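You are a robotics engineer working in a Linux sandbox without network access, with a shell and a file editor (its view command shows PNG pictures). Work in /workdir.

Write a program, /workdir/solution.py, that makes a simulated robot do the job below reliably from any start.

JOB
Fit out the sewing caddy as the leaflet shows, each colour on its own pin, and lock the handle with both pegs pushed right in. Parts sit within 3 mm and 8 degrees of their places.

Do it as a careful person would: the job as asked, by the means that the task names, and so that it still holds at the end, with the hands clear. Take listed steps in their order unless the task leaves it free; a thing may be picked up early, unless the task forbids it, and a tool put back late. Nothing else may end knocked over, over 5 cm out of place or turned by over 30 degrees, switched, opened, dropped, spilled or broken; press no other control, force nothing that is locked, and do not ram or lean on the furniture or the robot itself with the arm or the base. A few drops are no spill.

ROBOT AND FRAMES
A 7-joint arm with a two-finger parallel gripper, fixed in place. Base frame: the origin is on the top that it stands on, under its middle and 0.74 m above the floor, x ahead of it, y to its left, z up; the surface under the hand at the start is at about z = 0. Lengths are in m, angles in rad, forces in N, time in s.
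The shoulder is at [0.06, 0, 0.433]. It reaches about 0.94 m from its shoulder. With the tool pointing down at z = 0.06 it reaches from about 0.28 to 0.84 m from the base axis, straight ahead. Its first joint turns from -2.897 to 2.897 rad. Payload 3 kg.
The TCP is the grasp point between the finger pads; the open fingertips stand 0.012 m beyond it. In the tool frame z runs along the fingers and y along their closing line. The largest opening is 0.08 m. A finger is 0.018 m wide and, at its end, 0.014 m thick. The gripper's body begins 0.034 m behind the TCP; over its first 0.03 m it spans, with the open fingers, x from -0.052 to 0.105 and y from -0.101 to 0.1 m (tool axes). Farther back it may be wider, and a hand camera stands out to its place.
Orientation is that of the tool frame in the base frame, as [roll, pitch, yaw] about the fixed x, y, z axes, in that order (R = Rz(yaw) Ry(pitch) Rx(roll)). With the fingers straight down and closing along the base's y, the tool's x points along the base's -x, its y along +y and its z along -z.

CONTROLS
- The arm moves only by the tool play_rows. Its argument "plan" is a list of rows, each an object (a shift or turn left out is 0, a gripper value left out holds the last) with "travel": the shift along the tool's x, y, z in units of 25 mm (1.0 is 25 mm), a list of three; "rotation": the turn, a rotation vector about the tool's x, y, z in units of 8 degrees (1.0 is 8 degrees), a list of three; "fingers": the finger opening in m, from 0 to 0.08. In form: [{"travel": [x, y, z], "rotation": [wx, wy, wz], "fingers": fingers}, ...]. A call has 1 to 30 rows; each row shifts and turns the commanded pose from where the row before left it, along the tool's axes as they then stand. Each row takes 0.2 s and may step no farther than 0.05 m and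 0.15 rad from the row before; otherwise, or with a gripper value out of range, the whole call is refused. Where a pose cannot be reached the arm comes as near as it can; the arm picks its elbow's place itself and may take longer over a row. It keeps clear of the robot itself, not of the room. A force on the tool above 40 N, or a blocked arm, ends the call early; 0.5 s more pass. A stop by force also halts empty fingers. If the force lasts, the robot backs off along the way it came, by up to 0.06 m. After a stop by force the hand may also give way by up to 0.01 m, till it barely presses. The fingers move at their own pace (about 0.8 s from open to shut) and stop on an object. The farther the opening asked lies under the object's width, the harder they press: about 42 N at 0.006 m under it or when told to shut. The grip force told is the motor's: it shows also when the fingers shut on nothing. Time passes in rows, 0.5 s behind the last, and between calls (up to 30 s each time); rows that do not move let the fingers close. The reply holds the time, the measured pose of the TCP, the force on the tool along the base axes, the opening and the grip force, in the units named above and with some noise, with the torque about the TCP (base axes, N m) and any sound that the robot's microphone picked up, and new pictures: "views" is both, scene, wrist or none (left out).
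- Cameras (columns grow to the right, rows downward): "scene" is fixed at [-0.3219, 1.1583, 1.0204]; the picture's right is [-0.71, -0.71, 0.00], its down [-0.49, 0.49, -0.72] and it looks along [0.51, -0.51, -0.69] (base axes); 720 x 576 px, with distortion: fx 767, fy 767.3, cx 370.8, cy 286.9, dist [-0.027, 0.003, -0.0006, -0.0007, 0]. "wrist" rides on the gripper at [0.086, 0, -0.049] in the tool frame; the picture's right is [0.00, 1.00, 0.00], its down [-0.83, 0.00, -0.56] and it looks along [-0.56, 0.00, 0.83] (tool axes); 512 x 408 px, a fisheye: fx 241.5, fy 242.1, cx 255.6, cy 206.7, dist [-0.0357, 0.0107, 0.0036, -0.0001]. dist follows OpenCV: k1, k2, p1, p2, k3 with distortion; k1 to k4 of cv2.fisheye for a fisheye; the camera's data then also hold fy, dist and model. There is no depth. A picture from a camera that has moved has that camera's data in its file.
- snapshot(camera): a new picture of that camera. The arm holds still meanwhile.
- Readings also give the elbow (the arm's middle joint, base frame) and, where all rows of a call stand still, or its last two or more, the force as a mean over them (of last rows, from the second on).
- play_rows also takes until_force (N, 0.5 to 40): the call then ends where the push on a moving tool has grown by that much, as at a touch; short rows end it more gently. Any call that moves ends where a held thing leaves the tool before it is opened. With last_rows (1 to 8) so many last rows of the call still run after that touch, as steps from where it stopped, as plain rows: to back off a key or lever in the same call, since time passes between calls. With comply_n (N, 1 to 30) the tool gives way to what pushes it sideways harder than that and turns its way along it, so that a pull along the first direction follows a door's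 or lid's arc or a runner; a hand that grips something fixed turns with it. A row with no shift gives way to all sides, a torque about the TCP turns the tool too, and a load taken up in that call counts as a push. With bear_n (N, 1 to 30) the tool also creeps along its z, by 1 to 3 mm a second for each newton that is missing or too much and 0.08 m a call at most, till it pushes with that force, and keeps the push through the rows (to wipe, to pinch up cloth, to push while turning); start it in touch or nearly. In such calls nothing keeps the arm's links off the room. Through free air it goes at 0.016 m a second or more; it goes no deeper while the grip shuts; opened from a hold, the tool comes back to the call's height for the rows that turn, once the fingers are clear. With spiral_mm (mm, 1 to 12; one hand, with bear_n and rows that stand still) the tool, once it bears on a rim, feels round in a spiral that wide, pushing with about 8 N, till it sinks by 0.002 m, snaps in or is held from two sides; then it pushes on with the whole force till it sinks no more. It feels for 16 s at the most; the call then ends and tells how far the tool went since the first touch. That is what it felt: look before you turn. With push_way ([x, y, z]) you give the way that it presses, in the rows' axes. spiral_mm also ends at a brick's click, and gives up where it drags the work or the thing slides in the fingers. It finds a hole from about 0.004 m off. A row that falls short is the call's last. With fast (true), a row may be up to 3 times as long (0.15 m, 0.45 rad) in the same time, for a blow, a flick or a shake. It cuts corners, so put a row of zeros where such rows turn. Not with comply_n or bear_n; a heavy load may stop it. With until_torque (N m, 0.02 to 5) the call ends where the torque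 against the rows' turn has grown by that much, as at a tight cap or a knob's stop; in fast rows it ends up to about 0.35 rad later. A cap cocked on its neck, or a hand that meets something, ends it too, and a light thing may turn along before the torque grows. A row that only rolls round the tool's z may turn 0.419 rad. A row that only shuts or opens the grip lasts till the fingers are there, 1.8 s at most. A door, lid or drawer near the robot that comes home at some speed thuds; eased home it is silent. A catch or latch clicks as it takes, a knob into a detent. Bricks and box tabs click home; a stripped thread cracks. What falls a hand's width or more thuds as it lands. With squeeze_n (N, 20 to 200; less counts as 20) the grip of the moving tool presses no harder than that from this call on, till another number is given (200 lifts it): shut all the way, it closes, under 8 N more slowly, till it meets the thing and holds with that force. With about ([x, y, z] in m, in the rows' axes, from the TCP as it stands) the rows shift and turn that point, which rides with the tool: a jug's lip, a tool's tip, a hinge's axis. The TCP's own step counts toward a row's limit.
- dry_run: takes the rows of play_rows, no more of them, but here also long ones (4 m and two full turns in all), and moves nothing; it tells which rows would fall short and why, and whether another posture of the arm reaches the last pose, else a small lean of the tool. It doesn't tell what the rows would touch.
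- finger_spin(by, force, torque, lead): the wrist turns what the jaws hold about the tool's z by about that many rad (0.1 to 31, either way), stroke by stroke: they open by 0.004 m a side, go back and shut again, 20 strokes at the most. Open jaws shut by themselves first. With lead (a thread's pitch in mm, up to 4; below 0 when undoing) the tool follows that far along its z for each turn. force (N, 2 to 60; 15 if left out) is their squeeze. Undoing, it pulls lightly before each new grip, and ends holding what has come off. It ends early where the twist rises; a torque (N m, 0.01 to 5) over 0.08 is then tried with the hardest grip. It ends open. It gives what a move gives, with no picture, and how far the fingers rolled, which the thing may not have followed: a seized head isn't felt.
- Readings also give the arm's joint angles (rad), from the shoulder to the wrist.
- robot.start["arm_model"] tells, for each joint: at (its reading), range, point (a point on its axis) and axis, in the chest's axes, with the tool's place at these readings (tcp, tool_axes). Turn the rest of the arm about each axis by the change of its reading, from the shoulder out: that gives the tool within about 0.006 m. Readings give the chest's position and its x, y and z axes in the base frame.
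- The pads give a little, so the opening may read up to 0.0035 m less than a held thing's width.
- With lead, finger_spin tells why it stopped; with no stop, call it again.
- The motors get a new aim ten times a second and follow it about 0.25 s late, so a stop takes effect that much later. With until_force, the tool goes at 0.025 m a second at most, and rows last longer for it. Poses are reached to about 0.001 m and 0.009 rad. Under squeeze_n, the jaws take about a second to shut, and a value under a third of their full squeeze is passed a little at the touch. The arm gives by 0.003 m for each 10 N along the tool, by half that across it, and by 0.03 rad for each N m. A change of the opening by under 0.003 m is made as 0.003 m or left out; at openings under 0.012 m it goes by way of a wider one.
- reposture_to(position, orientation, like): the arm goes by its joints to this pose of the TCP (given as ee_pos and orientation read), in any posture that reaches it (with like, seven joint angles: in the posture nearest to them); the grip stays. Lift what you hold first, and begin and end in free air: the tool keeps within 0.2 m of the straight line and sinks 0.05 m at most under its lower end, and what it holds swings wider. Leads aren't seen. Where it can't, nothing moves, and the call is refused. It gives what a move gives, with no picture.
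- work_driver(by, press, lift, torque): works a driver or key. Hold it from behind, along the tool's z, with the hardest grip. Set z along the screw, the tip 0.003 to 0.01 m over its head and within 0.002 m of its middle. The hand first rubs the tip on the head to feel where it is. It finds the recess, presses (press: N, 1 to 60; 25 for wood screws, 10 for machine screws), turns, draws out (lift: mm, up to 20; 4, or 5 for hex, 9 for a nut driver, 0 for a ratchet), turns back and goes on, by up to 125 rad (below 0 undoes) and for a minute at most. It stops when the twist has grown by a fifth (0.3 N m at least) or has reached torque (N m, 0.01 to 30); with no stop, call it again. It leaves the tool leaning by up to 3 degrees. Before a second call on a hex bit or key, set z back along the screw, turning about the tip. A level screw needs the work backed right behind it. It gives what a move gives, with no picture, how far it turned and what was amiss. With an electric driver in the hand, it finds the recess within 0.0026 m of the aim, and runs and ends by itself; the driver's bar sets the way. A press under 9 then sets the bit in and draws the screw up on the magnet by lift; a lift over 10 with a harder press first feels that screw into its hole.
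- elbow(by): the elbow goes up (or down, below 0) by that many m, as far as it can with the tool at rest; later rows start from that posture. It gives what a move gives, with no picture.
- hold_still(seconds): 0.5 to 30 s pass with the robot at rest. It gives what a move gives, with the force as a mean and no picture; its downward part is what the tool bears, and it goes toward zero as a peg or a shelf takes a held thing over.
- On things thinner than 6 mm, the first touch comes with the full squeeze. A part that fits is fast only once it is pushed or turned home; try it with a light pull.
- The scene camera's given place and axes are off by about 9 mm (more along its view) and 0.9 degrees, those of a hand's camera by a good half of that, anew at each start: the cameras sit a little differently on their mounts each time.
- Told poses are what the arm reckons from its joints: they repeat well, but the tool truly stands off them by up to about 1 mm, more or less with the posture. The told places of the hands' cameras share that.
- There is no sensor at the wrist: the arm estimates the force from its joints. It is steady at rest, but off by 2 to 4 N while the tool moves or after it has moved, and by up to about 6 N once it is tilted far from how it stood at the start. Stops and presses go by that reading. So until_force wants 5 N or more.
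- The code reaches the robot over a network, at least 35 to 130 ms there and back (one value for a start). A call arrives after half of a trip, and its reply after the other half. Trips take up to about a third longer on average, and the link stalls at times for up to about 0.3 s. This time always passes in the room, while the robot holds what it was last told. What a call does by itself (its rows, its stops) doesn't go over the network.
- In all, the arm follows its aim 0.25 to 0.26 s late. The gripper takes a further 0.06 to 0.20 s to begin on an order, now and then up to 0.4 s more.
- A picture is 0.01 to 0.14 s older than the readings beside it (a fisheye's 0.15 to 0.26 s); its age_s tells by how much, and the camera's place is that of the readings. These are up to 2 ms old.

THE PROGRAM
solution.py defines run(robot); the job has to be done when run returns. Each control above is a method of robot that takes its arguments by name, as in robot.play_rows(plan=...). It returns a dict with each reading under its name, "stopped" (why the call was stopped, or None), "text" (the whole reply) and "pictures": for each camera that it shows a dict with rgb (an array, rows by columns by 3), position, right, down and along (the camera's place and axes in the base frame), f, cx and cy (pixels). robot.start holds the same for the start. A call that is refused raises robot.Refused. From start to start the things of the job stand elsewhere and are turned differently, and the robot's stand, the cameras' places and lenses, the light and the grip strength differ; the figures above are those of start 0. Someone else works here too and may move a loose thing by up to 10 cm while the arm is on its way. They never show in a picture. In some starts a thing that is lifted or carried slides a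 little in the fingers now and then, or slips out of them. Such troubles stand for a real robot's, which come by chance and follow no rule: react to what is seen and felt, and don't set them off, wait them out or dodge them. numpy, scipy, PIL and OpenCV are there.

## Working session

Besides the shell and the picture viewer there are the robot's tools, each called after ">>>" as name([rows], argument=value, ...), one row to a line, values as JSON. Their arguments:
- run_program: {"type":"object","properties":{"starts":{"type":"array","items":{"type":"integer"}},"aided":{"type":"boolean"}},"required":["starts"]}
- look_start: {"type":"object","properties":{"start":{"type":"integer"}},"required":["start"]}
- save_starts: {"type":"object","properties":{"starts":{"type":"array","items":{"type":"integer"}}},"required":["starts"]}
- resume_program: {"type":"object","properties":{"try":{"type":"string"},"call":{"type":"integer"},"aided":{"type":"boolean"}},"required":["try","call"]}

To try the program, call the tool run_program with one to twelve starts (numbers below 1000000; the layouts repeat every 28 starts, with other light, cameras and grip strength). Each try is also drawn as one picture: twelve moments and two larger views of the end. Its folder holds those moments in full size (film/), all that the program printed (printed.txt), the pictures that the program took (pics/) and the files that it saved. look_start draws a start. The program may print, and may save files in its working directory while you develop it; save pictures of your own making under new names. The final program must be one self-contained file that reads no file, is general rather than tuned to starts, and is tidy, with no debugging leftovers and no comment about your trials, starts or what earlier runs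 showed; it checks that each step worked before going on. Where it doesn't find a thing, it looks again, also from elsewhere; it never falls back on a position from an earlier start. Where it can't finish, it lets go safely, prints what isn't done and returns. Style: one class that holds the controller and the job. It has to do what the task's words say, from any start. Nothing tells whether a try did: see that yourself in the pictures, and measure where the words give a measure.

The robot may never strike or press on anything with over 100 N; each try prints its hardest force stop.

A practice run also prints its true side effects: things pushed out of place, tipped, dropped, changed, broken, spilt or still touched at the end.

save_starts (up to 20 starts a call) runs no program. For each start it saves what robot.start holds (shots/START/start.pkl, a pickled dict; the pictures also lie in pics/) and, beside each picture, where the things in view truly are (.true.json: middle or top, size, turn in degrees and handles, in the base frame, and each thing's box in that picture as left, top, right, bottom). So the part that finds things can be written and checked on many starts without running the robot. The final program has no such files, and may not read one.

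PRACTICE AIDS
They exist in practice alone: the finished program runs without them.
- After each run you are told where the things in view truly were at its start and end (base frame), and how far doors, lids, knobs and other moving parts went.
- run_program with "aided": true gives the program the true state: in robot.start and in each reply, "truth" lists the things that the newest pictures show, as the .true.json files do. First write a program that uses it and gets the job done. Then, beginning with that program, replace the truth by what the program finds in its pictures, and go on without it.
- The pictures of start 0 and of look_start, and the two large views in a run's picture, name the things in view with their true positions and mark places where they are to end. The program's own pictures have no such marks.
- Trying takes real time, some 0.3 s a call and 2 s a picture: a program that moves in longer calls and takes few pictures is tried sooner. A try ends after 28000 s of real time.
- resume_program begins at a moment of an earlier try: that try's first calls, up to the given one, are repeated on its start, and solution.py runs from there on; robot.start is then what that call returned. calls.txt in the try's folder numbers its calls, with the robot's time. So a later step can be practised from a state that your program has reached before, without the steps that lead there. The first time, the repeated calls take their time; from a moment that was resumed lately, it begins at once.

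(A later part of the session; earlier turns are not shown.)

```bash
cd /workdir/dev; cat src/30_arm.py src/60_hand.py
```

```text
class CaddyFitter:
    """The robot's controller and the job."""

    def __init__(self, robot):
        self.robot = robot
        model, chest = robot.start["arm_model"], robot.start["chest position"]
        self.home, self.limits = np.array(model["at"]), np.array(model["range"])
        self.limits[3, 0] = STRETCHED_ELBOW
        self.pivots, self.axes = np.array(model["point"]) + chest, unit(np.array(model["axis"]))
        self.home_tool = pose(Rotation.from_matrix(np.transpose(model["tool_axes"])).as_matrix(),
                              np.add(model["tcp"], chest))
        self.palm_points = skin(PALM, 11 * MM)
        self.mat, self.table, self.rests = thing("mat", MAT), thing("table", TABLE), thing("rests", RESTS)
        self.leaflet, self.caddy = thing("leaflet", LEAFLET), thing("caddy", CADDY, shoved=np.zeros(3))
        self.parts = kit()
        self.pegs = self.parts[-2:]
        self.things = [self.mat, self.table, self.rests, self.leaflet, self.caddy,
                       thing("pedestal", PEDESTAL, np.eye(4)), *self.parts]
        self.tints, self.dice, self.mishaps = {}, np.random.default_rng(0), []
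        self.note(robot.start)
        self.aim = self.tool
        self.mount = self.told_mount = inverse(self.tool) @ told_camera(robot.start["pictures"]["wrist"])

    # ------------------------------------------------------------ kinematics

    def forward(self, joints):
        """Tool poses, joint places and joint axes for a stack of postures."""
        chain, places, axes = np.eye(4)[None].repeat(len(joints), 0), [], []
        for angles, pivot, axis in zip((joints - self.home).T, self.pivots, self.axes):
            places.append(chain[:, :3, :3] @ pivot + chain[:, :3, 3])
            axes.append(chain[:, :3, :3] @ axis)
            link = np.eye(4)[None].repeat(len(joints), 0)
            link[:, :3, :3] = Rotation.from_rotvec(np.outer(angles, axis)).as_matrix()
            link[:, :3, 3] = pivot - link[:, :3, :3] @ pivot
            chain = chain @ link
        return chain @ self.home_tool, np.stack(places, 1), np.stack(axes, 1)

    def postures(self, goals, seed=None):
        """Joint angles for a stack of tool poses, and how far each stays from its limits (-1: no way)."""
        if seed is None:
            wrist = goals[:, :3, 3] - 0.2 * goals[:, :3, 2] - self.pivots[0]
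            seed = np.tile([0, 0.4, 0, 2.1, 0, 0.65, 0], (len(goals), 1))
            seed[:, 0] = np.arctan2(wrist[:, 1], wrist[:, 0])
            neutral = self.forward(seed)[0]
            x, y = np.einsum("nij,nik->knj", neutral[:, :3, :2], goals[:, :3, :2])
            roll = np.arctan2(x[:, 1] - y[:, 0], x[:, 0] + y[:, 1])
            seed[:, 6] = (roll - self.limits[6].mean() + np.pi) % (2 * np.pi) - np.pi + self.limits[6].mean()
        joints = np.broadcast_to(seed, (len(goals), 7))
        low, high = self.limits.T
        for left in range(50, 0, -1):
            tools, places, axes = self.forward(joints)
            turns = Rotation.from_matrix(goals[:, :3, :3] @ tools[:, :3, :3].transpose(0, 2, 1)).as_rotvec()
            error = np.c_[goals[:, :3, 3] - tools[:, :3, 3], 0.3 * turns]
            levers = np.dstack([np.cross(axes, tools[:, None, :3, 3] - places), 0.3 * axes])
            jacobian = levers.transpose(0, 2, 1)
            solver = levers @ inverse(jacobian @ levers + 1e-4 * np.eye(6))
            ease = np.maximum(low + 0.35 - joints, 0) - np.maximum(joints - high + 0.35, 0)
            ease[:, 2] -= 0.15 * joints[:, 2]
            ease[:, 4] -= 0.3 * joints[:, 4] * np.exp(-(joints[:, 5] / 0.25) ** 2)
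            ease = ease[..., None] * (left > 8)
            step = (solver @ (error[..., None] - jacobian @ ease) + ease)[..., 0]
            joints = np.clip(joints + step / np.maximum(1, np.abs(step).max(1, keepdims=True) / 0.3), low, high)
        margin = np.minimum(joints - low, high - joints).min(1)
        return joints, np.where(norm(error, axis=1) < 1 * MM, margin, -1)

    # ------------------------------------------------------------ moving

    def note(self, reply):
        """Takes in a reply's readings; tells whether the call ran to its end."""
        self.tool = pose(Rotation.from_euler("xyz", reply["orientation"]).as_matrix(), reply["ee_pos"])
        self.joints, self.opening, self.reply = np.array(reply["joint angles"]), reply["width"], reply
        ran = not reply["stopped"] and not any("out of reach" in key for key in reply)
        if not ran:
            self.aim = self.tool
        for part in self.in_hand():
            if self.opening < 1.2 * MM or "left the tool" in (reply["stopped"] or ""):
                self.let_go(part)
                self.lose(part, "slipped out of the fingers")
        return ran

    def lead(self, stops, **options):
        """Leads the tool through these poses, one a row; tells whether it got to the last."""
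        for batch in (stops[k:k + 30] for k in range(0, len(stops), 30)):
            steps = [untwist(inverse(one) @ other) for one, other in zip([self.aim, *batch], batch)]
            rows = [{"travel": step[:3], "rotation": step[3:]} for step in np.round(steps / ROW, 6).tolist()]
            self.aim = batch[-1]
            if not self.note(self.robot.play_rows(plan=rows, **options)):
                return False
        return True

    def line_to(self, goal, pace):
        way, spin = gap(self.aim, goal)
        count = int(np.ceil(max(way / pace, spin / 0.1, 1)))
        return [blend(self.aim, goal, (k + 1) / count) for k in range(count)]

    def move(self, goal, pace=0.025, rest=2):
        """Moves the tool straight to a pose, by at most `pace` a row."""
        require(self.lead(self.line_to(goal, pace) + [goal] * rest), "the arm was held up")

    def feel(self, goal, pace, force):
        """Moves the tool straight toward a pose, till it meets this force."""
        start, way = self.aim, (goal - self.aim)[:3, 3]
        if not self.lead(self.line_to(goal, pace) + [goal] * 2, until_force=force):
            self.aim = blend(start, goal, way @ (self.tool - start)[:3, 3] / (way @ way + 1e-12))

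    def grip(self, opening):
        self.note(self.robot.play_rows(plan=[{"fingers": float(np.clip(opening, 0, 0.08))}]))

    def exits(self, tool, joints, load):
        """The poses that the tool can rise to with its load, straight or moving to the middle or off the base.

        Dearer are those that twist the upper arm or lead past a joint's limit, where the elbow may swing round,
        and those that raise a part so far out that it could fall out of reach.
        """
        hub = HUB if self.mat.pose is None else apply(self.mat.pose, (0, -0.2, 0))
        ways = unit(np.array([hub - tool[:3, 3], tool[:3, 3] - self.pivots[0]])[:, :2])
        vias = np.array([shift(*step @ ways, max(level - tool[2, 3], 0)) @ tool for level, step in DETOURS])
        lines = np.linspace(tool, vias, 9)
        raised, margins = self.postures(vias, joints)
        room = self.least_distance(apply(np.vstack(lines), load), 8 * MM).reshape(len(lines), -1)
        stays = np.array([np.allclose(via, tool) for via in vias])
        strain = 0.4 * np.maximum(np.abs(raised[:, 2]) - 0.35, 0) + 0.2 * (self.postures(lines[4], joints)[1] < 0.06)
        strain += 2 * np.maximum(norm((vias[:, :3, 3] - self.pivots[0])[:, :2], axis=1) - 0.68, 0) * len(self.in_hand())
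        return [Exit(level, 0, tool, joints) if stays[k] else Exit(level, sum(step) + strain[k], vias[k], raised[k])
                for k, (level, step) in enumerate(DETOURS)
                if stays[k] or margins[k] > 0.03 and room[:, k].min() > room[0, k] - 2 * MM]

    def clear(self, one, other, load, room):
        """Whether the arm and its load keep this much room as the joints go from one posture to the other."""
        swing = np.linspace(one, other, 25)
        elbow = self.elbow_room(swing)
        return (self.arm_room(swing).min() > room and elbow.min() > min(elbow[0] - 3 * MM, 0)
                and self.least_distance(apply(self.forward(swing)[0], load), 2 * room).min() > room)

    def route(self, goal, joints, load):
        """An exit and the postures from there toward a goal: the least detour, else by high postures; or None."""
        def high(end):
            return np.where(np.isnan(HIGH_POSTURE), end.joints, HIGH_POSTURE)

        ends = self.exits(self.tool, self.joints, load), self.exits(goal, joints, load)
        pairs = [(out, back) for out, back in product(*ends) if out.level == back.level]
        for out, back in sorted(pairs, key=lambda pair: pair[0].level + pair[0].cost + pair[1].cost):
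            if self.clear(out.joints, back.joints, load, ROOM):
                return out, [back.joints]
        for room in (ROOM, ROOM / 2):
            out, back = (next((end for end in side if self.clear(end.joints, high(end), load, room)), None)
                         for side in ends)
            if out and back:
                return out, [high(out), high(back), back.joints]
        return None

    def swing(self, joints, halvings=3):
        """Goes by the joints to a posture, in halves if the robot refuses the whole; tells whether it got there."""
        goal = self.forward(joints[None])[0][0]
        try:
            reply = self.robot.reposture_to(position=list(goal[:3, 3]), like=list(joints),
                                            orientation=list(Rotation.from_matrix(goal[:3, :3]).as_euler("xyz")))
        except self.robot.Refused:
            return halvings > 0 and all(self.swing(stop, halvings - 1) for stop in ((self.joints + joints) / 2, joints))
        self.aim = goal
        require(self.note(reply), "the arm was held up")
        return True

    def reach(self, goal, joints):
        """Brings the tool to a pose and posture; tells whether there was a way.

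        If the arm comes to its exit in another posture than was foreseen, that is made good or the way planned anew.
        """
        load = np.vstack([self.palm_points, skin(fingers(self.opening), 8 * MM)]
                         + [apply(part.pose, part.points) for part in self.in_hand()])
        for _ in range(4):
            if not (route := self.route(goal, joints, load)):
                break
            out, stops = route
            if gap(self.tool, out.pose)[0] > 2 * MM:
                self.lead(self.line_to(out.pose, 0.025))
                require(not self.reply["stopped"], "the arm was held up")
            for detour in ([], [out.joints]):
                if self.clear(self.joints, (detour + stops)[0], load, 0.4 * ROOM):
                    if arrived := all(self.swing(stop) for stop in detour + stops):
                        self.move(goal)
                    return arrived and abs(self.joints[2]) < TWISTED_ARM
        return False

    def travel(self, goal, joints):
        require(self.reach(goal, joints), "there is no clear way for the arm")

    # ------------------------------------------------------------ clearance

    def in_hand(self):
        return [part for part in self.parts if part.held]

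    def loose_parts(self):
        return [part for part in self.parts if part.pose is not None and part.fitted is None]

    def obstacles(self):
        return [other for other in self.things if other.pose is not None and not other.held]

    def least_distance(self, points, within, skip=None):
        """How near each stack of points comes to the things, less the berth that they are to be given."""
        stacked = tuple(range(1, points.ndim - 1))
        return np.min([distance(other.shape, other.pose, points, within + other.berth).min(stacked) - other.berth
                       for other in self.obstacles() if other is not skip], 0)

    def arm_room(self, joints):
        """How far wrist and forearm, which bulges to one side, stay from the things, for a stack of postures."""
        tools, places, axes = self.forward(joints)
        wrist, forearm = places[:, 5], places[:, 3] - places[:, 5]
        spine = [wrist + share * forearm + aside * axes[:, 5] for share, aside in FOREARM]
        spine.append(apply(tools, [(0, 0, -0.21)])[:, 0])
        return self.least_distance(np.stack(spine, 1), 0.12) - WRIST_RADIUS

    def elbow_room(self, joints):
        """How far the elbow stays from the things, for a stack of postures."""
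        _, places, axes = self.forward(joints)
        elbow, wrist = places[:, 3], places[:, 5]
        hump = wrist + axes[:, 4] * ((elbow - wrist) * axes[:, 4]).sum(1, keepdims=True)
        knobs = np.stack([elbow + 0.06 * axes[:, 3], elbow - 0.06 * axes[:, 3], hump], 1)
        return self.least_distance(knobs, 0.12) - ELBOW_RADIUS

    def rate(self, paths, opening, part=None):
        """Costs and first postures of short paths (a stack of stacks of tool poses); inf where barred.

        Each mishap makes the paths that end like it dearer, and leaves more to chance.
        """
        cost, joints = tilt_cost(paths[:, -1]), np.zeros((len(paths), 7))
        for mishap in self.mishaps:
            off = inverse(mishap) @ paths[:, -1]
            cost += 3 * ((norm(off[:, :3, 3], axis=1) < 20 * MM) & (np.trace(off[:, :3, :3], 0, 1, 2) > 2.8))
            cost += 0.6 * self.dice.random(len(cost))
        hand = ((skin(fingers(opening), 4.5 * MM), 0.5 * MM, 6 * MM, part), (self.palm_points, 2 * MM, 14 * MM, None))
        for (poses, weight), (points, least, ample, skip) in product(((paths[:, -1:], 0), (paths, 3)), hand):
            if len(free := np.flatnonzero(np.isfinite(cost))):
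                room = self.least_distance(apply(poses[free], points), ample, skip)
                cost[free] += np.where(room > least, weight * ((ample - room) / (ample - least)) ** 2, np.inf)
        if len(free := np.flatnonzero(np.isfinite(cost))):
            last, last_margin = self.postures(paths[free, -1])
            joints[free], first_margin = self.postures(paths[free, 0], last)
            margin = np.minimum(first_margin, last_margin)
            strain = np.maximum([np.abs(joints[free] - last).max(1), np.abs(joints[free, 2])], 0.35) - 0.35
            cost[free] += 4 * strain[0] + np.minimum(12 * strain[1], 4)
            room = np.min([self.arm_room(last), self.elbow_room(last), self.elbow_room(joints[free])], 0)
            cost[free] += np.where((margin > 0.025) & (room > 0),
                                   30 * np.maximum(0.35 - margin, 0) ** 2 + 4 * (margin < 0.08), np.inf)
        return cost, joints

    # ------------------------------------------------------------ handling

    def take(self, part, plan):
        """Picks the part up, after a last look at it."""
        hold, width = plan.hold.pose, plan.hold.width
        variant = inverse(part.pose) @ plan.pick.where
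        self.grip(plan.pick.opening)
        self.travel(plan.pick.first, plan.pick.joints)
        if self.track(part, [self.look()], np.eye(3)[:2], RESTING, by_edges=0.5) < SEEN:
            self.lose(part, "is not where it had been")
        goal = part.pose @ variant @ hold
        self.move(goal @ shift(z=-HOVER / 2), rest=1)
        self.feel(goal, 2 * MM, 8)
        if gap(self.tool, goal)[0] > 3 * MM:
            self.lose(part, "cannot be got at")
        self.grip(0)
        if not -4.5 * MM < self.opening - width < 4.5 * MM:
            self.lose(part, "did not come between the fingers")
        part.pose = twist(untwist(inverse(self.tool) @ goal) * (1, 0, 1, 0, 1, 0)) @ inverse(hold)
        part.held = True
        self.move(shift(z=36 * MM) @ self.aim, pace=3 * MM, rest=0)

    def let_go(self, part):
        part.pose, part.held = self.tool @ part.pose, False

    def release(self, part):
        self.let_go(part)
        self.grip(self.opening + 6 * MM)
        self.move(self.aim @ shift(z=-RETREAT), pace=4 * MM)

    def track_held(self, part, views):
        """Refits the held part, which is likeliest to have slid downward; gives its agreement."""
        down = self.tool[2, :3] * (1, 0, 1)
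        ways = np.eye(3)[::2] if part.mark else down[None]
        return self.track(part, views, ways, IN_HAND + np.r_[np.abs(down) * MM, 0, 0, 0])

    def carry(self, part, errands):
        """Carries the held part to just before the best of the errands' places that the arm gets to; gives that."""
        hold = Hold(0, inverse(part.pose), self.opening)
        ways = [(way.cost + errand.cost, way) for errand in errands for way in self.placings(part, hold, errand)]
        for cost, way in sorted(ways, key=lambda pair: pair[0])[:16]:
            if np.isfinite(cost) and self.reach(way.first, way.joints):
                return way.where
        raise RuntimeError(f"the hand cannot bring the {part.name} to its place")

    def insert(self, part):
        """Carries the part to its seat and puts it in, feeling round if it meets a rim.

        A long part goes in with a swirl: with one end on a rim it would tip in the fingers unfelt.
        """
        errand = self.seating(part)
        seat, entry = inverse(self.caddy.pose) @ self.carry(part, [errand]), errand.entry

        def goal(back, aside=(0, 0)):
            return self.caddy.pose @ seat @ shift(*aside, back) @ inverse(part.pose)

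        def short():
            return (inverse(self.caddy.pose @ seat) @ self.tool @ part.pose)[2, 3]

        if part.shape is PEG:
            self.move(shift(z=35 * MM) @ self.aim)
        for aside in [None, *PROBES[part.tries:]]:
            views = [self.look()]
            self.check_caddy(views)
            require(self.track_held(part, views) > SEEN, f"the {part.name} sits badly in the fingers")
            if aside is None:
                self.move(goal(entry + 4 * MM), pace=2 * MM)
                continue
            self.move(goal(entry + 3 * MM, aside), pace=2 * MM)
            swirl = zip(np.linspace(entry + 1 * MM, entry - 9 * MM, len(SWIRL)), aside + 1.2 * MM * unit(SWIRL))
            if part.mark or self.lead([goal(*row) for row in swirl] + [goal(entry - 9 * MM, aside)], until_force=18):
                self.feel(goal(-1 * MM, aside), 1.5 * MM, 14 if part.shape is PEG else 8)
            if short() < max(entry - 6 * MM, entry / 2) + 2 * MM * (part.shape is PEG):
                for force in (12, 18, 24):
                    if short() > 1.5 * MM:
                        self.lead([goal(short() - 2.5 * MM, beside) for beside in [*SWIRL, (0, 0), (0, 0)]])
                        self.feel(goal(-force * GIVE), 1.5 * MM, force)
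                part.tries, part.presses = part.tries + 1, 0
                return self.release(part)
            self.move(goal(entry + 4 * MM, aside), pace=2 * MM)
        raise RuntimeError(f"the {part.name} does not go in")

    def set_down(self, part, *errands):
        place = self.carry(part, errands)
        self.track_held(part, [self.look()])
        goal = place @ inverse(part.pose)
        self.move(shift(z=8 * MM) @ goal, pace=3 * MM)
        self.feel(shift(z=-1.5 * MM) @ goal, 1 * MM, 6)
        self.release(part)
        part.pose, part.last, part.sure, part.shifts = place, place, False, part.shifts + 1

    def press(self, part):
        """Pushes a part that has started in its seat home, with the shut fingertips.

        The push from above reaches well past the seat, as a caddy that overhangs the mat rocks away.
        """
        back, opening = self.off_seat(part)[1], 8 * MM * (part.shape is BOBBIN)
        errand = Errand(0, self.caddy.pose @ part.seat @ part.alike[:len(SPINS)], max(back, 1 * MM))
        top = shift(20 * MM * (part.shape is CROSS_DIVIDER), 0, part.points[:, 2].max())
        holds = [top @ turn("y", lean) @ FLIP @ shift(-8 * MM * np.sign(lean), 0, -11 * MM) for lean in LEANS]
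        way, hold = min(((self.placings(part, Hold(0, hold, opening - 5 * MM), errand)[0], hold) for hold in holds),
                        key=lambda pair: pair[0].cost)
        require(np.isfinite(way.cost), f"the fingers cannot get behind the {part.name}")
        self.grip(opening)
        self.travel(way.first, way.joints)
        self.move(way.where @ shift(z=back + 4 * MM) @ hold, pace=3 * MM)
        beyond = (6 if part.shape is PEG else 16) * MM
        self.feel(way.where @ shift(z=-beyond) @ hold, 1 * MM, 24 if part.presses else 18)
        part.presses += 1
        self.move(way.first, pace=3 * MM)
        self.grip(0.06)
        self.move(self.aim @ shift(z=-30 * MM))

    def shove(self, step):
        """Pushes the caddy over the mat by this step, and finds it again."""
        way, start = self.shoving(step), self.caddy.pose
        ahead = start[:3, :3] @ unit(step)
        self.grip(way.opening)
        self.travel(way.first, way.joints)
        self.move(way.where, pace=4 * MM)
        self.feel(shift(*(norm(step) + 6 * MM) * ahead) @ way.where, 2 * MM, 28)
        self.caddy.pose = start @ shift(*step)
        self.follow_caddy()
        try:
            self.move(shift(*-8 * MM * ahead) @ self.aim, pace=3 * MM)
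            self.move(self.aim @ shift(z=-HOVER), pace=5 * MM)
            self.grip(0.08)
            require(self.find_caddy(self.look_round(self.caddy.pose[:3, 3], 0.32)), "the caddy is not to be seen")
        finally:
            self.caddy.shoved += (inverse(start) @ self.caddy.pose)[:3, 3]

    def off_seat(self, part):
        """How far the part is beside its seat, how far its higher end is back from it, and how far it is askew."""
        where = inverse(self.caddy.pose @ part.seat) @ part.pose
        offsets = apply(where, part.ends) - part.shape.middle
        tilt = slant((where @ part.alike)[:, :3, 2]).min()
        swerve = 0 if part.mark else np.arccos(min(abs(where[0, 0]), 1))
        return np.array([norm(offsets.mean(0)[:2]), offsets[:, 2].max(), max(tilt, swerve)])

    def is_home(self, part, leeway=1):
        limits = np.array([2.5 * MM, 1.2 * MM if part.shape is PEG else 2 * MM, 6 * DEG])
        return (self.off_seat(part) < leeway * limits).all()

    def check_seat(self, part):
        """Measures how the part that was just let go sits; a long one or a peg is looked at from its side too."""
        views = [self.look()]
        if not part.mark or part.shape is PEG:
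            target = self.caddy.pose @ part.seat @ shift(*part.shape.middle)
            target[:3, :3] = self.caddy.pose[:3, :3] if part.mark else target[:3, :3]
            away = 0.16 if part.mark else 0.22
            views += self.look_at(target, away, -90, 40) or self.look_at(target, away, 90, 40)
        self.check_caddy(views)
        if self.fit_seated(part, views) < SEEN:
            self.lose(part, "is not in its seat")
        part.last = part.pose
```

```bash
cd /workdir/dev; cat x_fresh2.py; echo ------; cat x_case.py; echo ------; cat lib.py; echo ------; cat mk.sh; echo -----; cat x_all.py
```

```text
def fresh(robot,n,done,hints,upto=16,lost=()):
    import glob,json
    first=pickle.load(open(f'/workdir/shots/{n}/start.pkl','rb'));now_=robot.start
    T=json.load(open(glob.glob(f'/workdir/shots/{n}/pics/*scene*.true.json')[0]));T=T['things'] if isinstance(T,dict) else T
    class R:
        start=first
        def __getattr__(s,n):return getattr(robot,n)
    def go(F):
        F.locate_mat();F.robot.keep('resume',{},now_);F.note(now_);F.aim=F.tool
        F.set_mat(mat_from_truth(T));F.caddy.pose=caddy_truth(T)
        for p in F.parts:p.pose=None if p.mark else F.mat.pose@p.rest
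        for k,h in hints.items():F.parts[k].pose=F.parts[k].last=h(F) if callable(h) else h
        for k in done:F.parts[k].fitted=F.parts[k].seat
        F.follow_caddy();F.grip(.08 if F.tool[2,3]>.12 else F.opening+.007);F.feel(shift(z=max(.2-F.tool[2,3],.01))@F.aim,5*MM,15)
        V=F.tour();F.find_pads(V);F.polish(F.mat,V,[F.mat.pose],slack(5,.3,.1,1));F.set_mat(F.mat.pose);F.find_caddy(V)
        F.refine([(F.caddy,slack(3,2,2,1))],V,(4,3,2,1.5),calibrate=True);F.follow_caddy()
        for p in F.pegs:p.last=F.mat.pose@p.rest
        F.find_parts([p for k,p in enumerate(F.parts) if k not in done and k not in lost],V);F.pair_pegs()
        for k in lost:
            with suppress(RuntimeError):F.lose(F.parts[k],'was dropped')
        try:
            for p in F.parts[:upto] if isinstance(upto,int) else [F.parts[k] for k in upto]:
                if p.fitted is None:F.persist(F.install,p)
        except RuntimeError as e:print('gave up',e)
        with suppress(RuntimeError):F.retire()
        print([p.name for k,p in enumerate(F.parts) if p.fitted is not None and k not in done],'fitted')
    dev_run(R(),go)
------
def run(robot):
    x,y,z=robot.start['ee_pos'];print(robot.start['ee_pos'],robot.start['orientation'],robot.start['stopped'])
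    fresh(robot,1000,[0,1],{13:at(x*1e3,-278,z*1e3-118,'z',90)},[2,13],lost=[13])
------
import sys,glob,pickle,time,os,json;sys.path.insert(0,'/workdir/dev')
_src=''.join(open(f).read() for f in sorted(glob.glob('/workdir/dev/src/*.py')))
open('/workdir/dev/built.py','w').write(_src)
exec(compile(_src,'/workdir/dev/built.py','exec'))
exec(compile(open('/workdir/dev/devtail.py').read(),'/workdir/dev/devtail.py','exec'))
np.set_printoptions(precision=2,suppress=True,linewidth=200)
def offline(start):
    return CaddyFitter(SimpleNamespace(start=start))
def draw(F,v,items,zoom=2,size=None,at=None):
    im=cv2.resize((255*(v.lens['rgb']/255.)**0.7).astype(np.uint8)[:,:,::-1],None,fx=zoom,fy=zoom,interpolation=cv2.INTER_CUBIC);U=[np.zeros((0,2))]
    for it in items:
        if it.pose is None:continue
        P,T=F.edges(it,v,8/zoom);uv=project(v.lens,F.camera(v),P);U.append(uv)
        for u in uv:cv2.circle(im,tuple(np.round(((u+0.5)*zoom-0.5)*4).astype(int)),4,(0,255,0),-1,cv2.LINE_AA,2)
    if size:
        c=(project(v.lens,F.camera(v),at) if at is not None else np.vstack(U).mean(0) if len(np.vstack(U)) else np.zeros(2))*zoom
        return cv2.getRectSubPix(im,size if isinstance(size,tuple) else (size,size),(float(c[0]),float(c[1])))
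    return im
def label(im,t): return cv2.putText(im.copy(),str(t),(4,16),0,0.5,(0,255,255),1,cv2.LINE_AA)
def show(ims,nc=1):
    h=max(i.shape[0] for i in ims);w=max(i.shape[1] for i in ims)
    ims=[cv2.copyMakeBorder(i,0,h-i.shape[0],0,w-i.shape[1],0) for i in ims]
    while len(ims)%nc: ims.append(ims[0]*0)
    cv2.imwrite('/workdir/pics/a.png',np.vstack([np.hstack(ims[i:i+nc]) for i in range(0,len(ims),nc)]))
SURVEYS={int(f.split('start')[1].split('/')[0]):f for f in sorted(glob.glob('/workdir/runs/00[89]_start*/log.pkl')) if 'start8' not in f}
def load(s):
    L=pickle.load(open(SURVEYS[s],'rb'));F=offline(L[0]);V=[]
    for r in L[1:]:
        F.note(r);V.append(F.view_of(r['pictures']['wrist']));V[-1].opening=r['width']
    return F,V,L
def shot(s):
    st=pickle.load(open(f'/workdir/shots/{s}/start.pkl','rb'));F=offline(st)
    T=json.load(open(glob.glob(f'/workdir/shots/{s}/pics/*scene*.true.json')[0]));T=T['things'] if isinstance(T,dict) else T
    return F,T,st
def why(F,G,opening,part=None):
    out=[]
    for nm,pts in (('palm',F.palm_points),('tips',skin(fingers(opening),4.5*MM))):
        P=apply(G,pts)
        for o in F.obstacles():
            if o is part and nm=='tips':continue
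            d=distance(o.shape,o.pose,P,.02)
            if d.min()<(.008 if nm=='palm' else .002):out.append('%s/%s %.0f@%s'%(nm,o.name,d.min()*1e3,(pts[d.argmin()]*1e3).round().astype(int)))
    j,m=F.postures(G[None]);return 'm%.2f q4 %.2f '%(m[0],j[0,3])+'; '.join(out)
def folder(run):
    a,_,b=run.partition('_');return glob.glob(f'/workdir/runs/{a}_start{b}' if b else f'/workdir/runs/{a}_*')[0]
def replay(run):
    return pickle.load(open(folder(run)+'/log.pkl','rb'))
def reply(L,n):
    r=dict(L[n][2]);r['pictures']={k:{**p,'rgb':cv2.imdecode(p['rgb'],1)} for k,p in r['pictures'].items()};return r
def view_at(F,L,n,on_hand=True):
    k=max(k for k in range(n+1) if 'ee_pos' in L[k][2]);held=[(p,p.held) for p in F.parts]
    for p,_ in held:p.held=False
    F.note(L[k][2])
    for p,h in held:p.held=h
    return F.view_of(reply(L,n)['pictures']['wrist' if on_hand else 'scene'],on_hand)
def restore(L,st):
    F=offline(reply(L,0));F.mount=st['mount'];F.tints=dict(st['tints']);V=[]
    for n,on_hand,nudge in st['views']:
        V.append(view_at(F,L,n,on_hand));V[-1].nudge=nudge.copy()
    F.note(L[max(k for k in range(st['call']+1) if 'ee_pos' in L[k][2])][2])
    for t,d in zip(F.things,st['things']):vars(t).update(d)
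    if np.ndim(F.caddy.shoved)==0:F.caddy.shoved=np.zeros(3)
    LOG[:]=L[:st['call']+1]
    return F,V,[F.things[k] for k in st['items']]
def sight(lens, camera, pixels):
    """Unit rays through pixels for a camera at the given pose."""
    x, y = (pixels[..., 0] - lens["cx"]) / lens["f"], (pixels[..., 1] - lens["cy"]) / lens["fy"]
    k, fisheye = lens["dist"], lens["model"] == "fisheye"
    bent = true = np.hypot(x, y) + 1e-12
    for _ in range(6):
        true = bent / np.polyval([*k[3::-1], 1] if fisheye else [k[4], k[1], k[0], 1], true * true)
    angle = true if fisheye else np.arctan(true)
    return np.stack([np.sin(angle) * x / bent, np.sin(angle) * y / bent, np.cos(angle)], -1) @ camera[:3, :3].T
------
#!/bin/bash
cd /workdir/dev; if [ -n "$1" ]; then cat src/*.py devtail.py "$@" > ../solution.py; else cat src/*.py > ../solution.py; fi
python -m py_compile ../solution.py && wc -l ../solution.py
-----
def run(robot):dev_run(robot)
```

```bash
cd /workdir/dev; cat devtail.py; echo ------; cat fake.py
```

```text
import pickle, time, traceback, functools, warnings
warnings.filterwarnings('ignore',message='Gimbal')
np.set_printoptions(precision=1,suppress=True,linewidth=200)
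def fmt(T):
    return np.r_[T[:3,3]*1e3,np.degrees(Rotation.from_matrix(T[:3,:3]).as_euler('xyz'))]
def truth(r):
    T=r.get('truth',[]);return T['things'] if isinstance(T,dict) else T
def mat_from_truth(T):
    g={t['name']:t for t in T}
    l=np.array(g['long divider']['centre']);h=np.array(g['carrying handle']['centre'])
    yaw=np.arctan2(*(h-l)[1::-1])-np.arctan2(-105,-338)
    return shift(l[0],l[1],0)@turn('z',yaw)@shift(0,-0.0155,0)
def caddy_truth(T):
    c=[t for t in T if t['name']=='sewing caddy'][0]
    return shift(*c['centre'])@turn('z',c['yaw']*DEG)@shift(z=-0.033)
NAMES={'sewing caddy':'caddy','pincushion':'pincushion','steel thimble':'thimble','needle case':'needle case','wound bobbin':'bobbin','carrying handle':'handle','locking peg':'peg','long divider':'long divider','cross divider':'cross divider',**{c+' cotton reel':c+' reel' for c in PINS}}
LOG,STATES,TRACE=[],[],[None]
def say(*a):
    if TRACE[0]:print(*a,file=TRACE[0],flush=True)
class Proxy:
    def __init__(s,robot):
        s.r=robot;s.start=robot.start;s.Refused=robot.Refused;s.keep('start',{},robot.start)
    def keep(s,name,kw,reply):
        r=dict(reply);r['pictures']={}
        for k,p in (reply.get('pictures') or {}).items():
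            p['call']=len(LOG);r['pictures'][k]={**p,'rgb':cv2.imencode('.png',p['rgb'],[cv2.IMWRITE_PNG_COMPRESSION,1])[1]}
        LOG.append((name,kw,r))
        odd=[k[:60] for k in reply if 'out of reach' in k]+[str(reply[k])[:60] for k in reply if 'sound' in k and reply[k]]
        if reply.get('stopped') or odd:say('      #%d'%(len(LOG)-1),name,(reply.get('stopped') or '')[:70],odd or '','F',reply.get('wrist_force'))
    def __getattr__(s,name):
        def call(**kw):
            try:reply=getattr(s.r,name)(**kw)
            except s.Refused as e:
                say('      REFUSED',name,str(e)[:150]);LOG.append((name,kw,{'refused':str(e)}));raise
            s.keep(name,kw,reply);return reply
        return call
def err(F,item,view=None):
    if isinstance(view,list):view=view[0]
    """estimate less truth, in mm"""
    if item.pose is None:return 'none'
    W=F.placed(item,view or SimpleNamespace(tool=F.tool));c=apply(W,item.shape.middle if item is not F.caddy else (0,0,.033))
    for _,_,r in LOG[::-1]:
        T=[t for t in truth(r) if NAMES.get(t['name'])==item.name] if r.get('pictures') else []
        if T:
            t=min(T,key=lambda t:norm(c-t['centre']))
            dy=(np.degrees(np.arctan2(W[1,0],W[0,0]))-t['yaw']+90)%180-90
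            return 'err%s tilt %.0f/%.0f'%((c-t['centre'])*1e3,np.degrees(slant(W[:3,2])),t['tilt'])+('' if item.mark else ' dyaw %.1f'%dy)
        if view is not None and r.get('pictures'):break
    return 'at%s tilt %.0f'%((c*1e3).round(),np.degrees(slant(W[:3,2])))
def state(F,tag,items,views):
    STATES.append(dict(call=len(LOG)-1,tag=tag,items=[F.things.index(i) if False else [k for k,t in enumerate(F.things) if t is i][0] for i in items],mount=F.mount,tints=dict(F.tints),
        views=[(v.lens.get('call',0),v.on_hand,v.nudge.copy()) for v in views],things=[{k:__import__('copy').copy(v) for k,v in vars(t).items() if k in('pose','held','last','sure','fitted','shifts','seat','tries','presses','shoved','berth','lost')} for t in F.things]))
    return 's%d'%(len(STATES)-1)
def wrap(name,before=None,after=None):
    if not hasattr(CaddyFitter,name):return
    f=getattr(CaddyFitter,name)
    @functools.wraps(f)
    def g(F,*a,**k):
        t=time.process_time()
        if before:before(F,*a)
        r=f(F,*a,**k)
        F.cpu=time.process_time()-t
        if after:after(F,r,*a)
        return r
    setattr(CaddyFitter,name,g)
def now(F):return '#%d t%.0f'%(len(LOG)-1,F.reply['time'])
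def tilt_of(T):return np.degrees(slant(-T[:3,2]))
def dump():pickle.dump((LOG[:1],STATES),open('state.pkl','wb'));pickle.dump((LOG,STATES),open('log.pkl','wb'))
def traced():
    wrap('install',lambda F,p:say('==',p.name,now(F),state(F,'install',[p],[])),lambda F,r,p:say('  ->',r,'cpu %.0f'%F.cpu))
    wrap('inspect',lambda F:say('== inspect',now(F),state(F,'inspect',[],[])),lambda F,r:say('  -> cpu %.0f'%F.cpu,[p.name for p in F.parts if p.fitted is None]))
    wrap('fit_seated',None,lambda F,r,p,V:say('    seat',p.name,'%.2f'%r,np.array(F.off_seat(p))*(1e3,1e3,1/DEG),err(F,p,V[0]),state(F,'seat',[p],V)))
    for n in 'take insert press set_down search shift_aside make_way'.split():
        wrap(n,lambda F,p,*a,n=n:say(' ',n,p.name,now(F),state(F,n,[p],[])))
    wrap('shove',lambda F,d:say('  shove',d*1e3,now(F),fmt(inverse(F.mat.pose)@F.caddy.pose),state(F,'shove',[F.caddy],[])),lambda F,r,d:say('   ->',fmt(inverse(F.mat.pose)@F.caddy.pose)))
    wrap('shove_cost',None,lambda F,r,d,p:say('    shove_cost',d*1e3,'%.1f cpu %.0f'%(r,F.cpu)))
    wrap('make_room',lambda F:say('== room',now(F),state(F,'room',[],[])),lambda F,r:say('  -> cpu %.0f'%F.cpu))
    wrap('recover',lambda F:say('  recover',now(F)))
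    wrap('plan',None,lambda F,r,p,*a:say('  plan',p.name,'cpu %.0f'%F.cpu,r and 'cost %.1f hold %s pick cost %.1f tilt %.0f errand %.1f'%(r.cost,fmt(r.hold.pose).round(),r.pick.cost,tilt_of(r.pick.first),r.errand.cost)))
    wrap('take',None,lambda F,r,p,*a:say('    width %.1f force %s'%(F.opening*1e3,F.reply['gripper_force'])))
    wrap('track',None,lambda F,r,p,v,*a:say('    track',p.name,'held'*p.held,'%.2f'%r,err(F,p,v),state(F,'track',[p],v)))
    wrap('find_parts',None,lambda F,r,P,V:[say('    found',state(F,'find',P,V),'cpu %.0f'%F.cpu)]+[say('     ',p.name,'%.2f'%(F.agreement(p,V)[0] if p.pose is not None else 0),err(F,p)) for p in P])
    wrap('find_caddy',None,lambda F,r,V:say('    caddy',err(F,F.caddy),state(F,'caddy',[F.caddy],V)))
    wrap('release',lambda F,p:say('    release',now(F),'off',np.array(F.off_seat(SimpleNamespace(**{**vars(p),'pose':F.tool@p.pose})))*(1e3,1e3,1/DEG),'F',F.reply['wrist_force']))
    wrap('lose',lambda F,p,why:say('    LOSE',p.name,why,now(F),state(F,'lose',[p],[])))
    global require
    def require(c,o):
        if not c:say('    FAIL',o);raise RuntimeError(o)
def dev_run(robot,job=None):
    TRACE[0]=open('trace.txt','w');traced();F=CaddyFitter(Proxy(robot))
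    try:(job or CaddyFitter.run)(F)
    except Exception:
        say(traceback.format_exc());print(traceback.format_exc()[-400:])
    finally:say('END',now(F),'cpu %.0f'%time.process_time(),'rss %.0f'%(__import__('resource').getrusage(0).ru_maxrss/1e3));state(F,'end',[],[]);dump()
def resumed(robot,run,k,job=None):
    """goes on from state k of a run (resume_program at that state's call)"""
    L,S=pickle.load(open(f'/workdir/runs/{run}/state.pkl','rb'));st=S[k];first=dict(L[0][2]);now_=robot.start
    first['pictures']={k:{**p,'rgb':cv2.imdecode(p['rgb'],1)} for k,p in first['pictures'].items()}
    class R:
        start=first
        def __getattr__(s,n):return getattr(robot,n)
    def go(F):
        F.mount,F.tints=st['mount'],dict(st['tints']);F.robot.keep('resume',{},now_);F.note(now_);F.aim=F.tool
        for t,d in zip(F.things,st['things']):vars(t).update(d)
        (job(F) if job else F.fit_out(F.parts))
    dev_run(R(),go)
------
"""kinematic stand-in with oracle vision, to test planning: python fake.py "starts" [seed] [-v]"""
from lib import *
class Refused(Exception):pass
def world(n,seed=0):
    F,T,st=shot(n);M=mat_from_truth(T);rng=np.random.default_rng(seed*1000+n);W={}
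    c=[t for t in T if t['name']=='sewing caddy'][0];C=caddy_truth(T)
    for t in T:
        if t['name']=='sewing caddy':continue
        ks=[k for k,p in enumerate(F.parts) if p.name==NAMES[t['name']] and k not in W];k=ks[0]
        if t['name']=='cross divider':k=1 if apply(inverse(M),t['centre'])[0]>-.245 else 2
        p=F.parts[k];y=t['yaw']*DEG
        if t['name']=='locking peg':R=along((np.cos(y),np.sin(y),0.155 if t['centre'][2]<.024 else -0.0),(0,0,0))
        elif t['tilt']>3:R=turn('z',y+np.pi/2*(1 if seed%2 else -1) if t['tilt']>60 and seed<2 else rng.uniform(0,6.3))@turn('y',t['tilt']*DEG)
        else:R=turn('z',y)
        W[k]=shift(*t['centre'])@R@shift(*-p.shape.middle)
        if t['name']=='locking peg':W[k]=shift(z=0.001)@W[k]
    T2=shot(int(rng.integers(28)))[1];M2=mat_from_truth(T2);t=[t for t in T2 if 'peg' in t['name']][0]
    c=apply(inverse(M2),t['centre'])*(-1,1,1);y=np.pi-(t['yaw']*DEG-np.arctan2(M2[1,0],M2[0,0]))
    if c[2]<.024:c[1]-=0.02*(c[1]<-.23)
    W[15]=M@shift(*c)@along((np.cos(y),np.sin(y),0.155*(c[2]<.024)),(0,0,.001))@shift(*-PEG.middle)
    if os.path.exists(f'/workdir/dev/worlds/{n}.pkl'):
        _,P=pickle.load(open(f'/workdir/dev/worlds/{n}.pkl','rb'))
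        for k,p in enumerate(F.parts):
            if P[k] is not None and p.mark and (k>13 or abs(W[k][2,2])<.99 and gap(shift(*apply(M@P[k],p.shape.middle)),shift(*apply(W[k],p.shape.middle)))[0]<.015):W[k]=M@P[k]
    return st,M,C,W
class Fake:
    Refused=Refused
    def __init__(s,st):
        s.start=st;s.K=offline(st);s.T=s.K.tool;s.j=s.K.joints;s.w=st['width'];s.t=0;s.n=0;s.looks=0;s.hits={}
    def reply(s):
        j,m=s.K.postures(s.T[None],s.j[None]);s.j=j[0];s.n+=1
        r={'orientation':list(Rotation.from_matrix(s.T[:3,:3]).as_euler('xyz')),'ee_pos':list(s.T[:3,3]),'joint angles':list(s.j),'width':s.w,'stopped':None,'time':s.t,'wrist_force':[0,0,0],'gripper_force':0,'pictures':{}}
        if m[0]<0:r['out of reach']=1;s.hits['reach '+s.F.doing]=0
        return r
    def clash(s):
        F=s.F
        if F.doing=='shove':return
        for nm,pts in (('palm',F.palm_points),('tips',skin(fingers(s.w),5*MM)),*[('load',apply(p.pose,p.points)) for p in F.in_hand()]):
            for o in F.obstacles():
                if nm=='tips' and o is F.active:continue
                if nm=='load' and (o in (F.caddy,F.rests,F.mat,F.table) or o.name in('long divider','handle') and 'insert' in F.doing):continue
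                d=distance(o.shape,o.pose,apply(s.T,pts),.01).min()
                if d<-.0005:k='%s:%s/%s'%(F.doing,nm,o.name);s.hits[k]=min(s.hits.get(k,0),round(float(d)*1e3,1))
    def play_rows(s,plan,views=None,until_force=None):
        assert 1<=len(plan)<=30
        for k,r in enumerate(plan):
            t=np.array(r.get('travel',[0,0,0]))*.025;w=np.array(r.get('rotation',[0,0,0]))*8*DEG;assert norm(t)<=.05 and norm(w)<=.15
            s.T=s.T@twist(np.r_[t,w]);s.t+=.2
            if 'fingers' in r:s.w=r['fingers'] if r['fingers']>0 else s.F.width*(s.F.doing.endswith('take'));s.t+=.8
            if k%3==0 or k==len(plan)-1:s.clash()
        s.t+=.5;return s.reply()
    def reposture_to(s,position,orientation,like):
        s.T=pose(Rotation.from_euler('xyz',orientation).as_matrix(),position);s.j=np.array(like);s.t+=2.5;return s.reply()
class Oracle(CaddyFitter):
    doing='survey';active=None;verbose=False
    def look(F):F.lead([F.aim]*2);F.robot.looks+=1;return None
    def survey(F):
        _,M,C,W=F.world;F.set_mat(M)
        for p in F.parts:p.pose=None if p.mark else M@p.rest
        F.notes.append('tour %d'%len(F.tour()));F.caddy.pose=C
        for k,p in enumerate(F.parts):p.pose=p.last=W[k];p.sure=abs(p.pose[2,2])>.99 and p.shape is not THIMBLE and p.shape is not PEG
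        F.pair_pegs();return True
    def find_parts(F,parts,views):
        for p in parts:
            if len(views)<3:F.notes.append('%s %d views'%(p.name,len(views)))
            if p.pose is None:p.pose=p.last
    def track(F,*a,**k):return .6
    def check_caddy(F,*a):pass
    def check_seat(F,p):F.look()
    def fit_seated(F,*a):return .6
    def find_caddy(F,*a):return True
    def shove_cost(F,step,p):
        c=CaddyFitter.shove_cost(F,step,p);F.notes.append('%s %.1f/%.1f'%((step[:2]*1e3).round(),F.shoving(step).cost,c));return c
    def shove(F,step):F.step=step;F.doing='shove';CaddyFitter.shove(F,step)
    def press(F,p):
        F.doing=p.name+' press';CaddyFitter.press(F,p);p.pose=F.caddy.pose@p.seat
    def take(F,p,plan):
        F.active=p;F.doing=p.name+' take';F.width=plan.hold.width;rest=plan.cost-plan.hold.cost-plan.pick.cost-plan.errand.cost
        if F.verbose or plan.cost>7:F.notes.append('%s %.0f+%.1f(t%.0f)+%.1f+e%.0f'%(p.name,plan.hold.cost,plan.pick.cost,tilt_of(plan.pick.first),rest,plan.errand.cost))
        CaddyFitter.take(F,p,plan)
    def insert(F,p):
        F.doing=p.name+' insert';CaddyFitter.insert(F,p)
    def set_down(F,p,*places):
        F.doing=p.name+' down';CaddyFitter.set_down(F,p,*places);a=slant(p.pose[:3,2])
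        F.notes.append('DOWN %s t%.0f'%((apply(inverse(F.mat.pose)@p.pose,p.shape.middle)[:2]*1e3).round().astype(int),a/DEG))
        if a>95*DEG:p.pose=p.last=F.rested(p,unit(p.pose[:3,2]*(1,1,0)),apply(p.pose,(0,0,p.mark[1]*MM)))
        if 1*DEG<a<35*DEG:p.pose=p.last=F.rested(p,UP,apply(p.pose,(0,0,p.mark[1]*MM)))
    def recover(F):
        F.fails=getattr(F,'fails',0)+1
        if F.fails==1:pickle.dump((F.mat.pose,F.tool,F.joints,F.opening,[(t.pose,t.held) for t in F.things],getattr(F,'goal',None)),open('/tmp/fail%d.pkl'%F.n,'wb'))
        if F.fails>2:raise KeyboardInterrupt
        CaddyFitter.recover(F)
    def travel(F,*a):F.goal=a;CaddyFitter.travel(F,*a)
def failed(n):
    F=shot(n)[0];M,F.tool,F.joints,F.opening,W,goal=pickle.load(open('/tmp/fail%d.pkl'%n,'rb'));F.set_mat(M)
    for t,(p,h) in zip(F.things,W):t.pose,t.held=p,h
    return F,goal
def sim(n,seed=0,verbose=False):
    w=world(n,seed);R=Fake(w[0]);F=Oracle(R);R.F=F;F.world=w;F.n=n;F.notes=[];F.verbose=verbose;t0=time.time()
    import io,contextlib;out=io.StringIO()
    with contextlib.redirect_stdout(out):
        try:F.run()
        except KeyboardInterrupt:pass
        except Exception:print(traceback.format_exc()[-600:])
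    lines=out.getvalue().strip().split('\n');lines=list(dict.fromkeys(lines))
    print(n,'fitted',sum(p.fitted is not None for p in F.parts),'calls',R.n,'looks',R.looks,'t %.0f'%R.t,'cpu %.0f'%(time.time()-t0),'|','; '.join(n for n in F.notes if n!='tour 10')[:600],'|',R.hits or '','|',' / '.join(lines)[:700],flush=True)
    return F
if __name__=='__main__':
    for n in eval(sys.argv[1]):sim(n,int(sys.argv[2]) if len(sys.argv)>2 else 0,'-v' in sys.argv)
```

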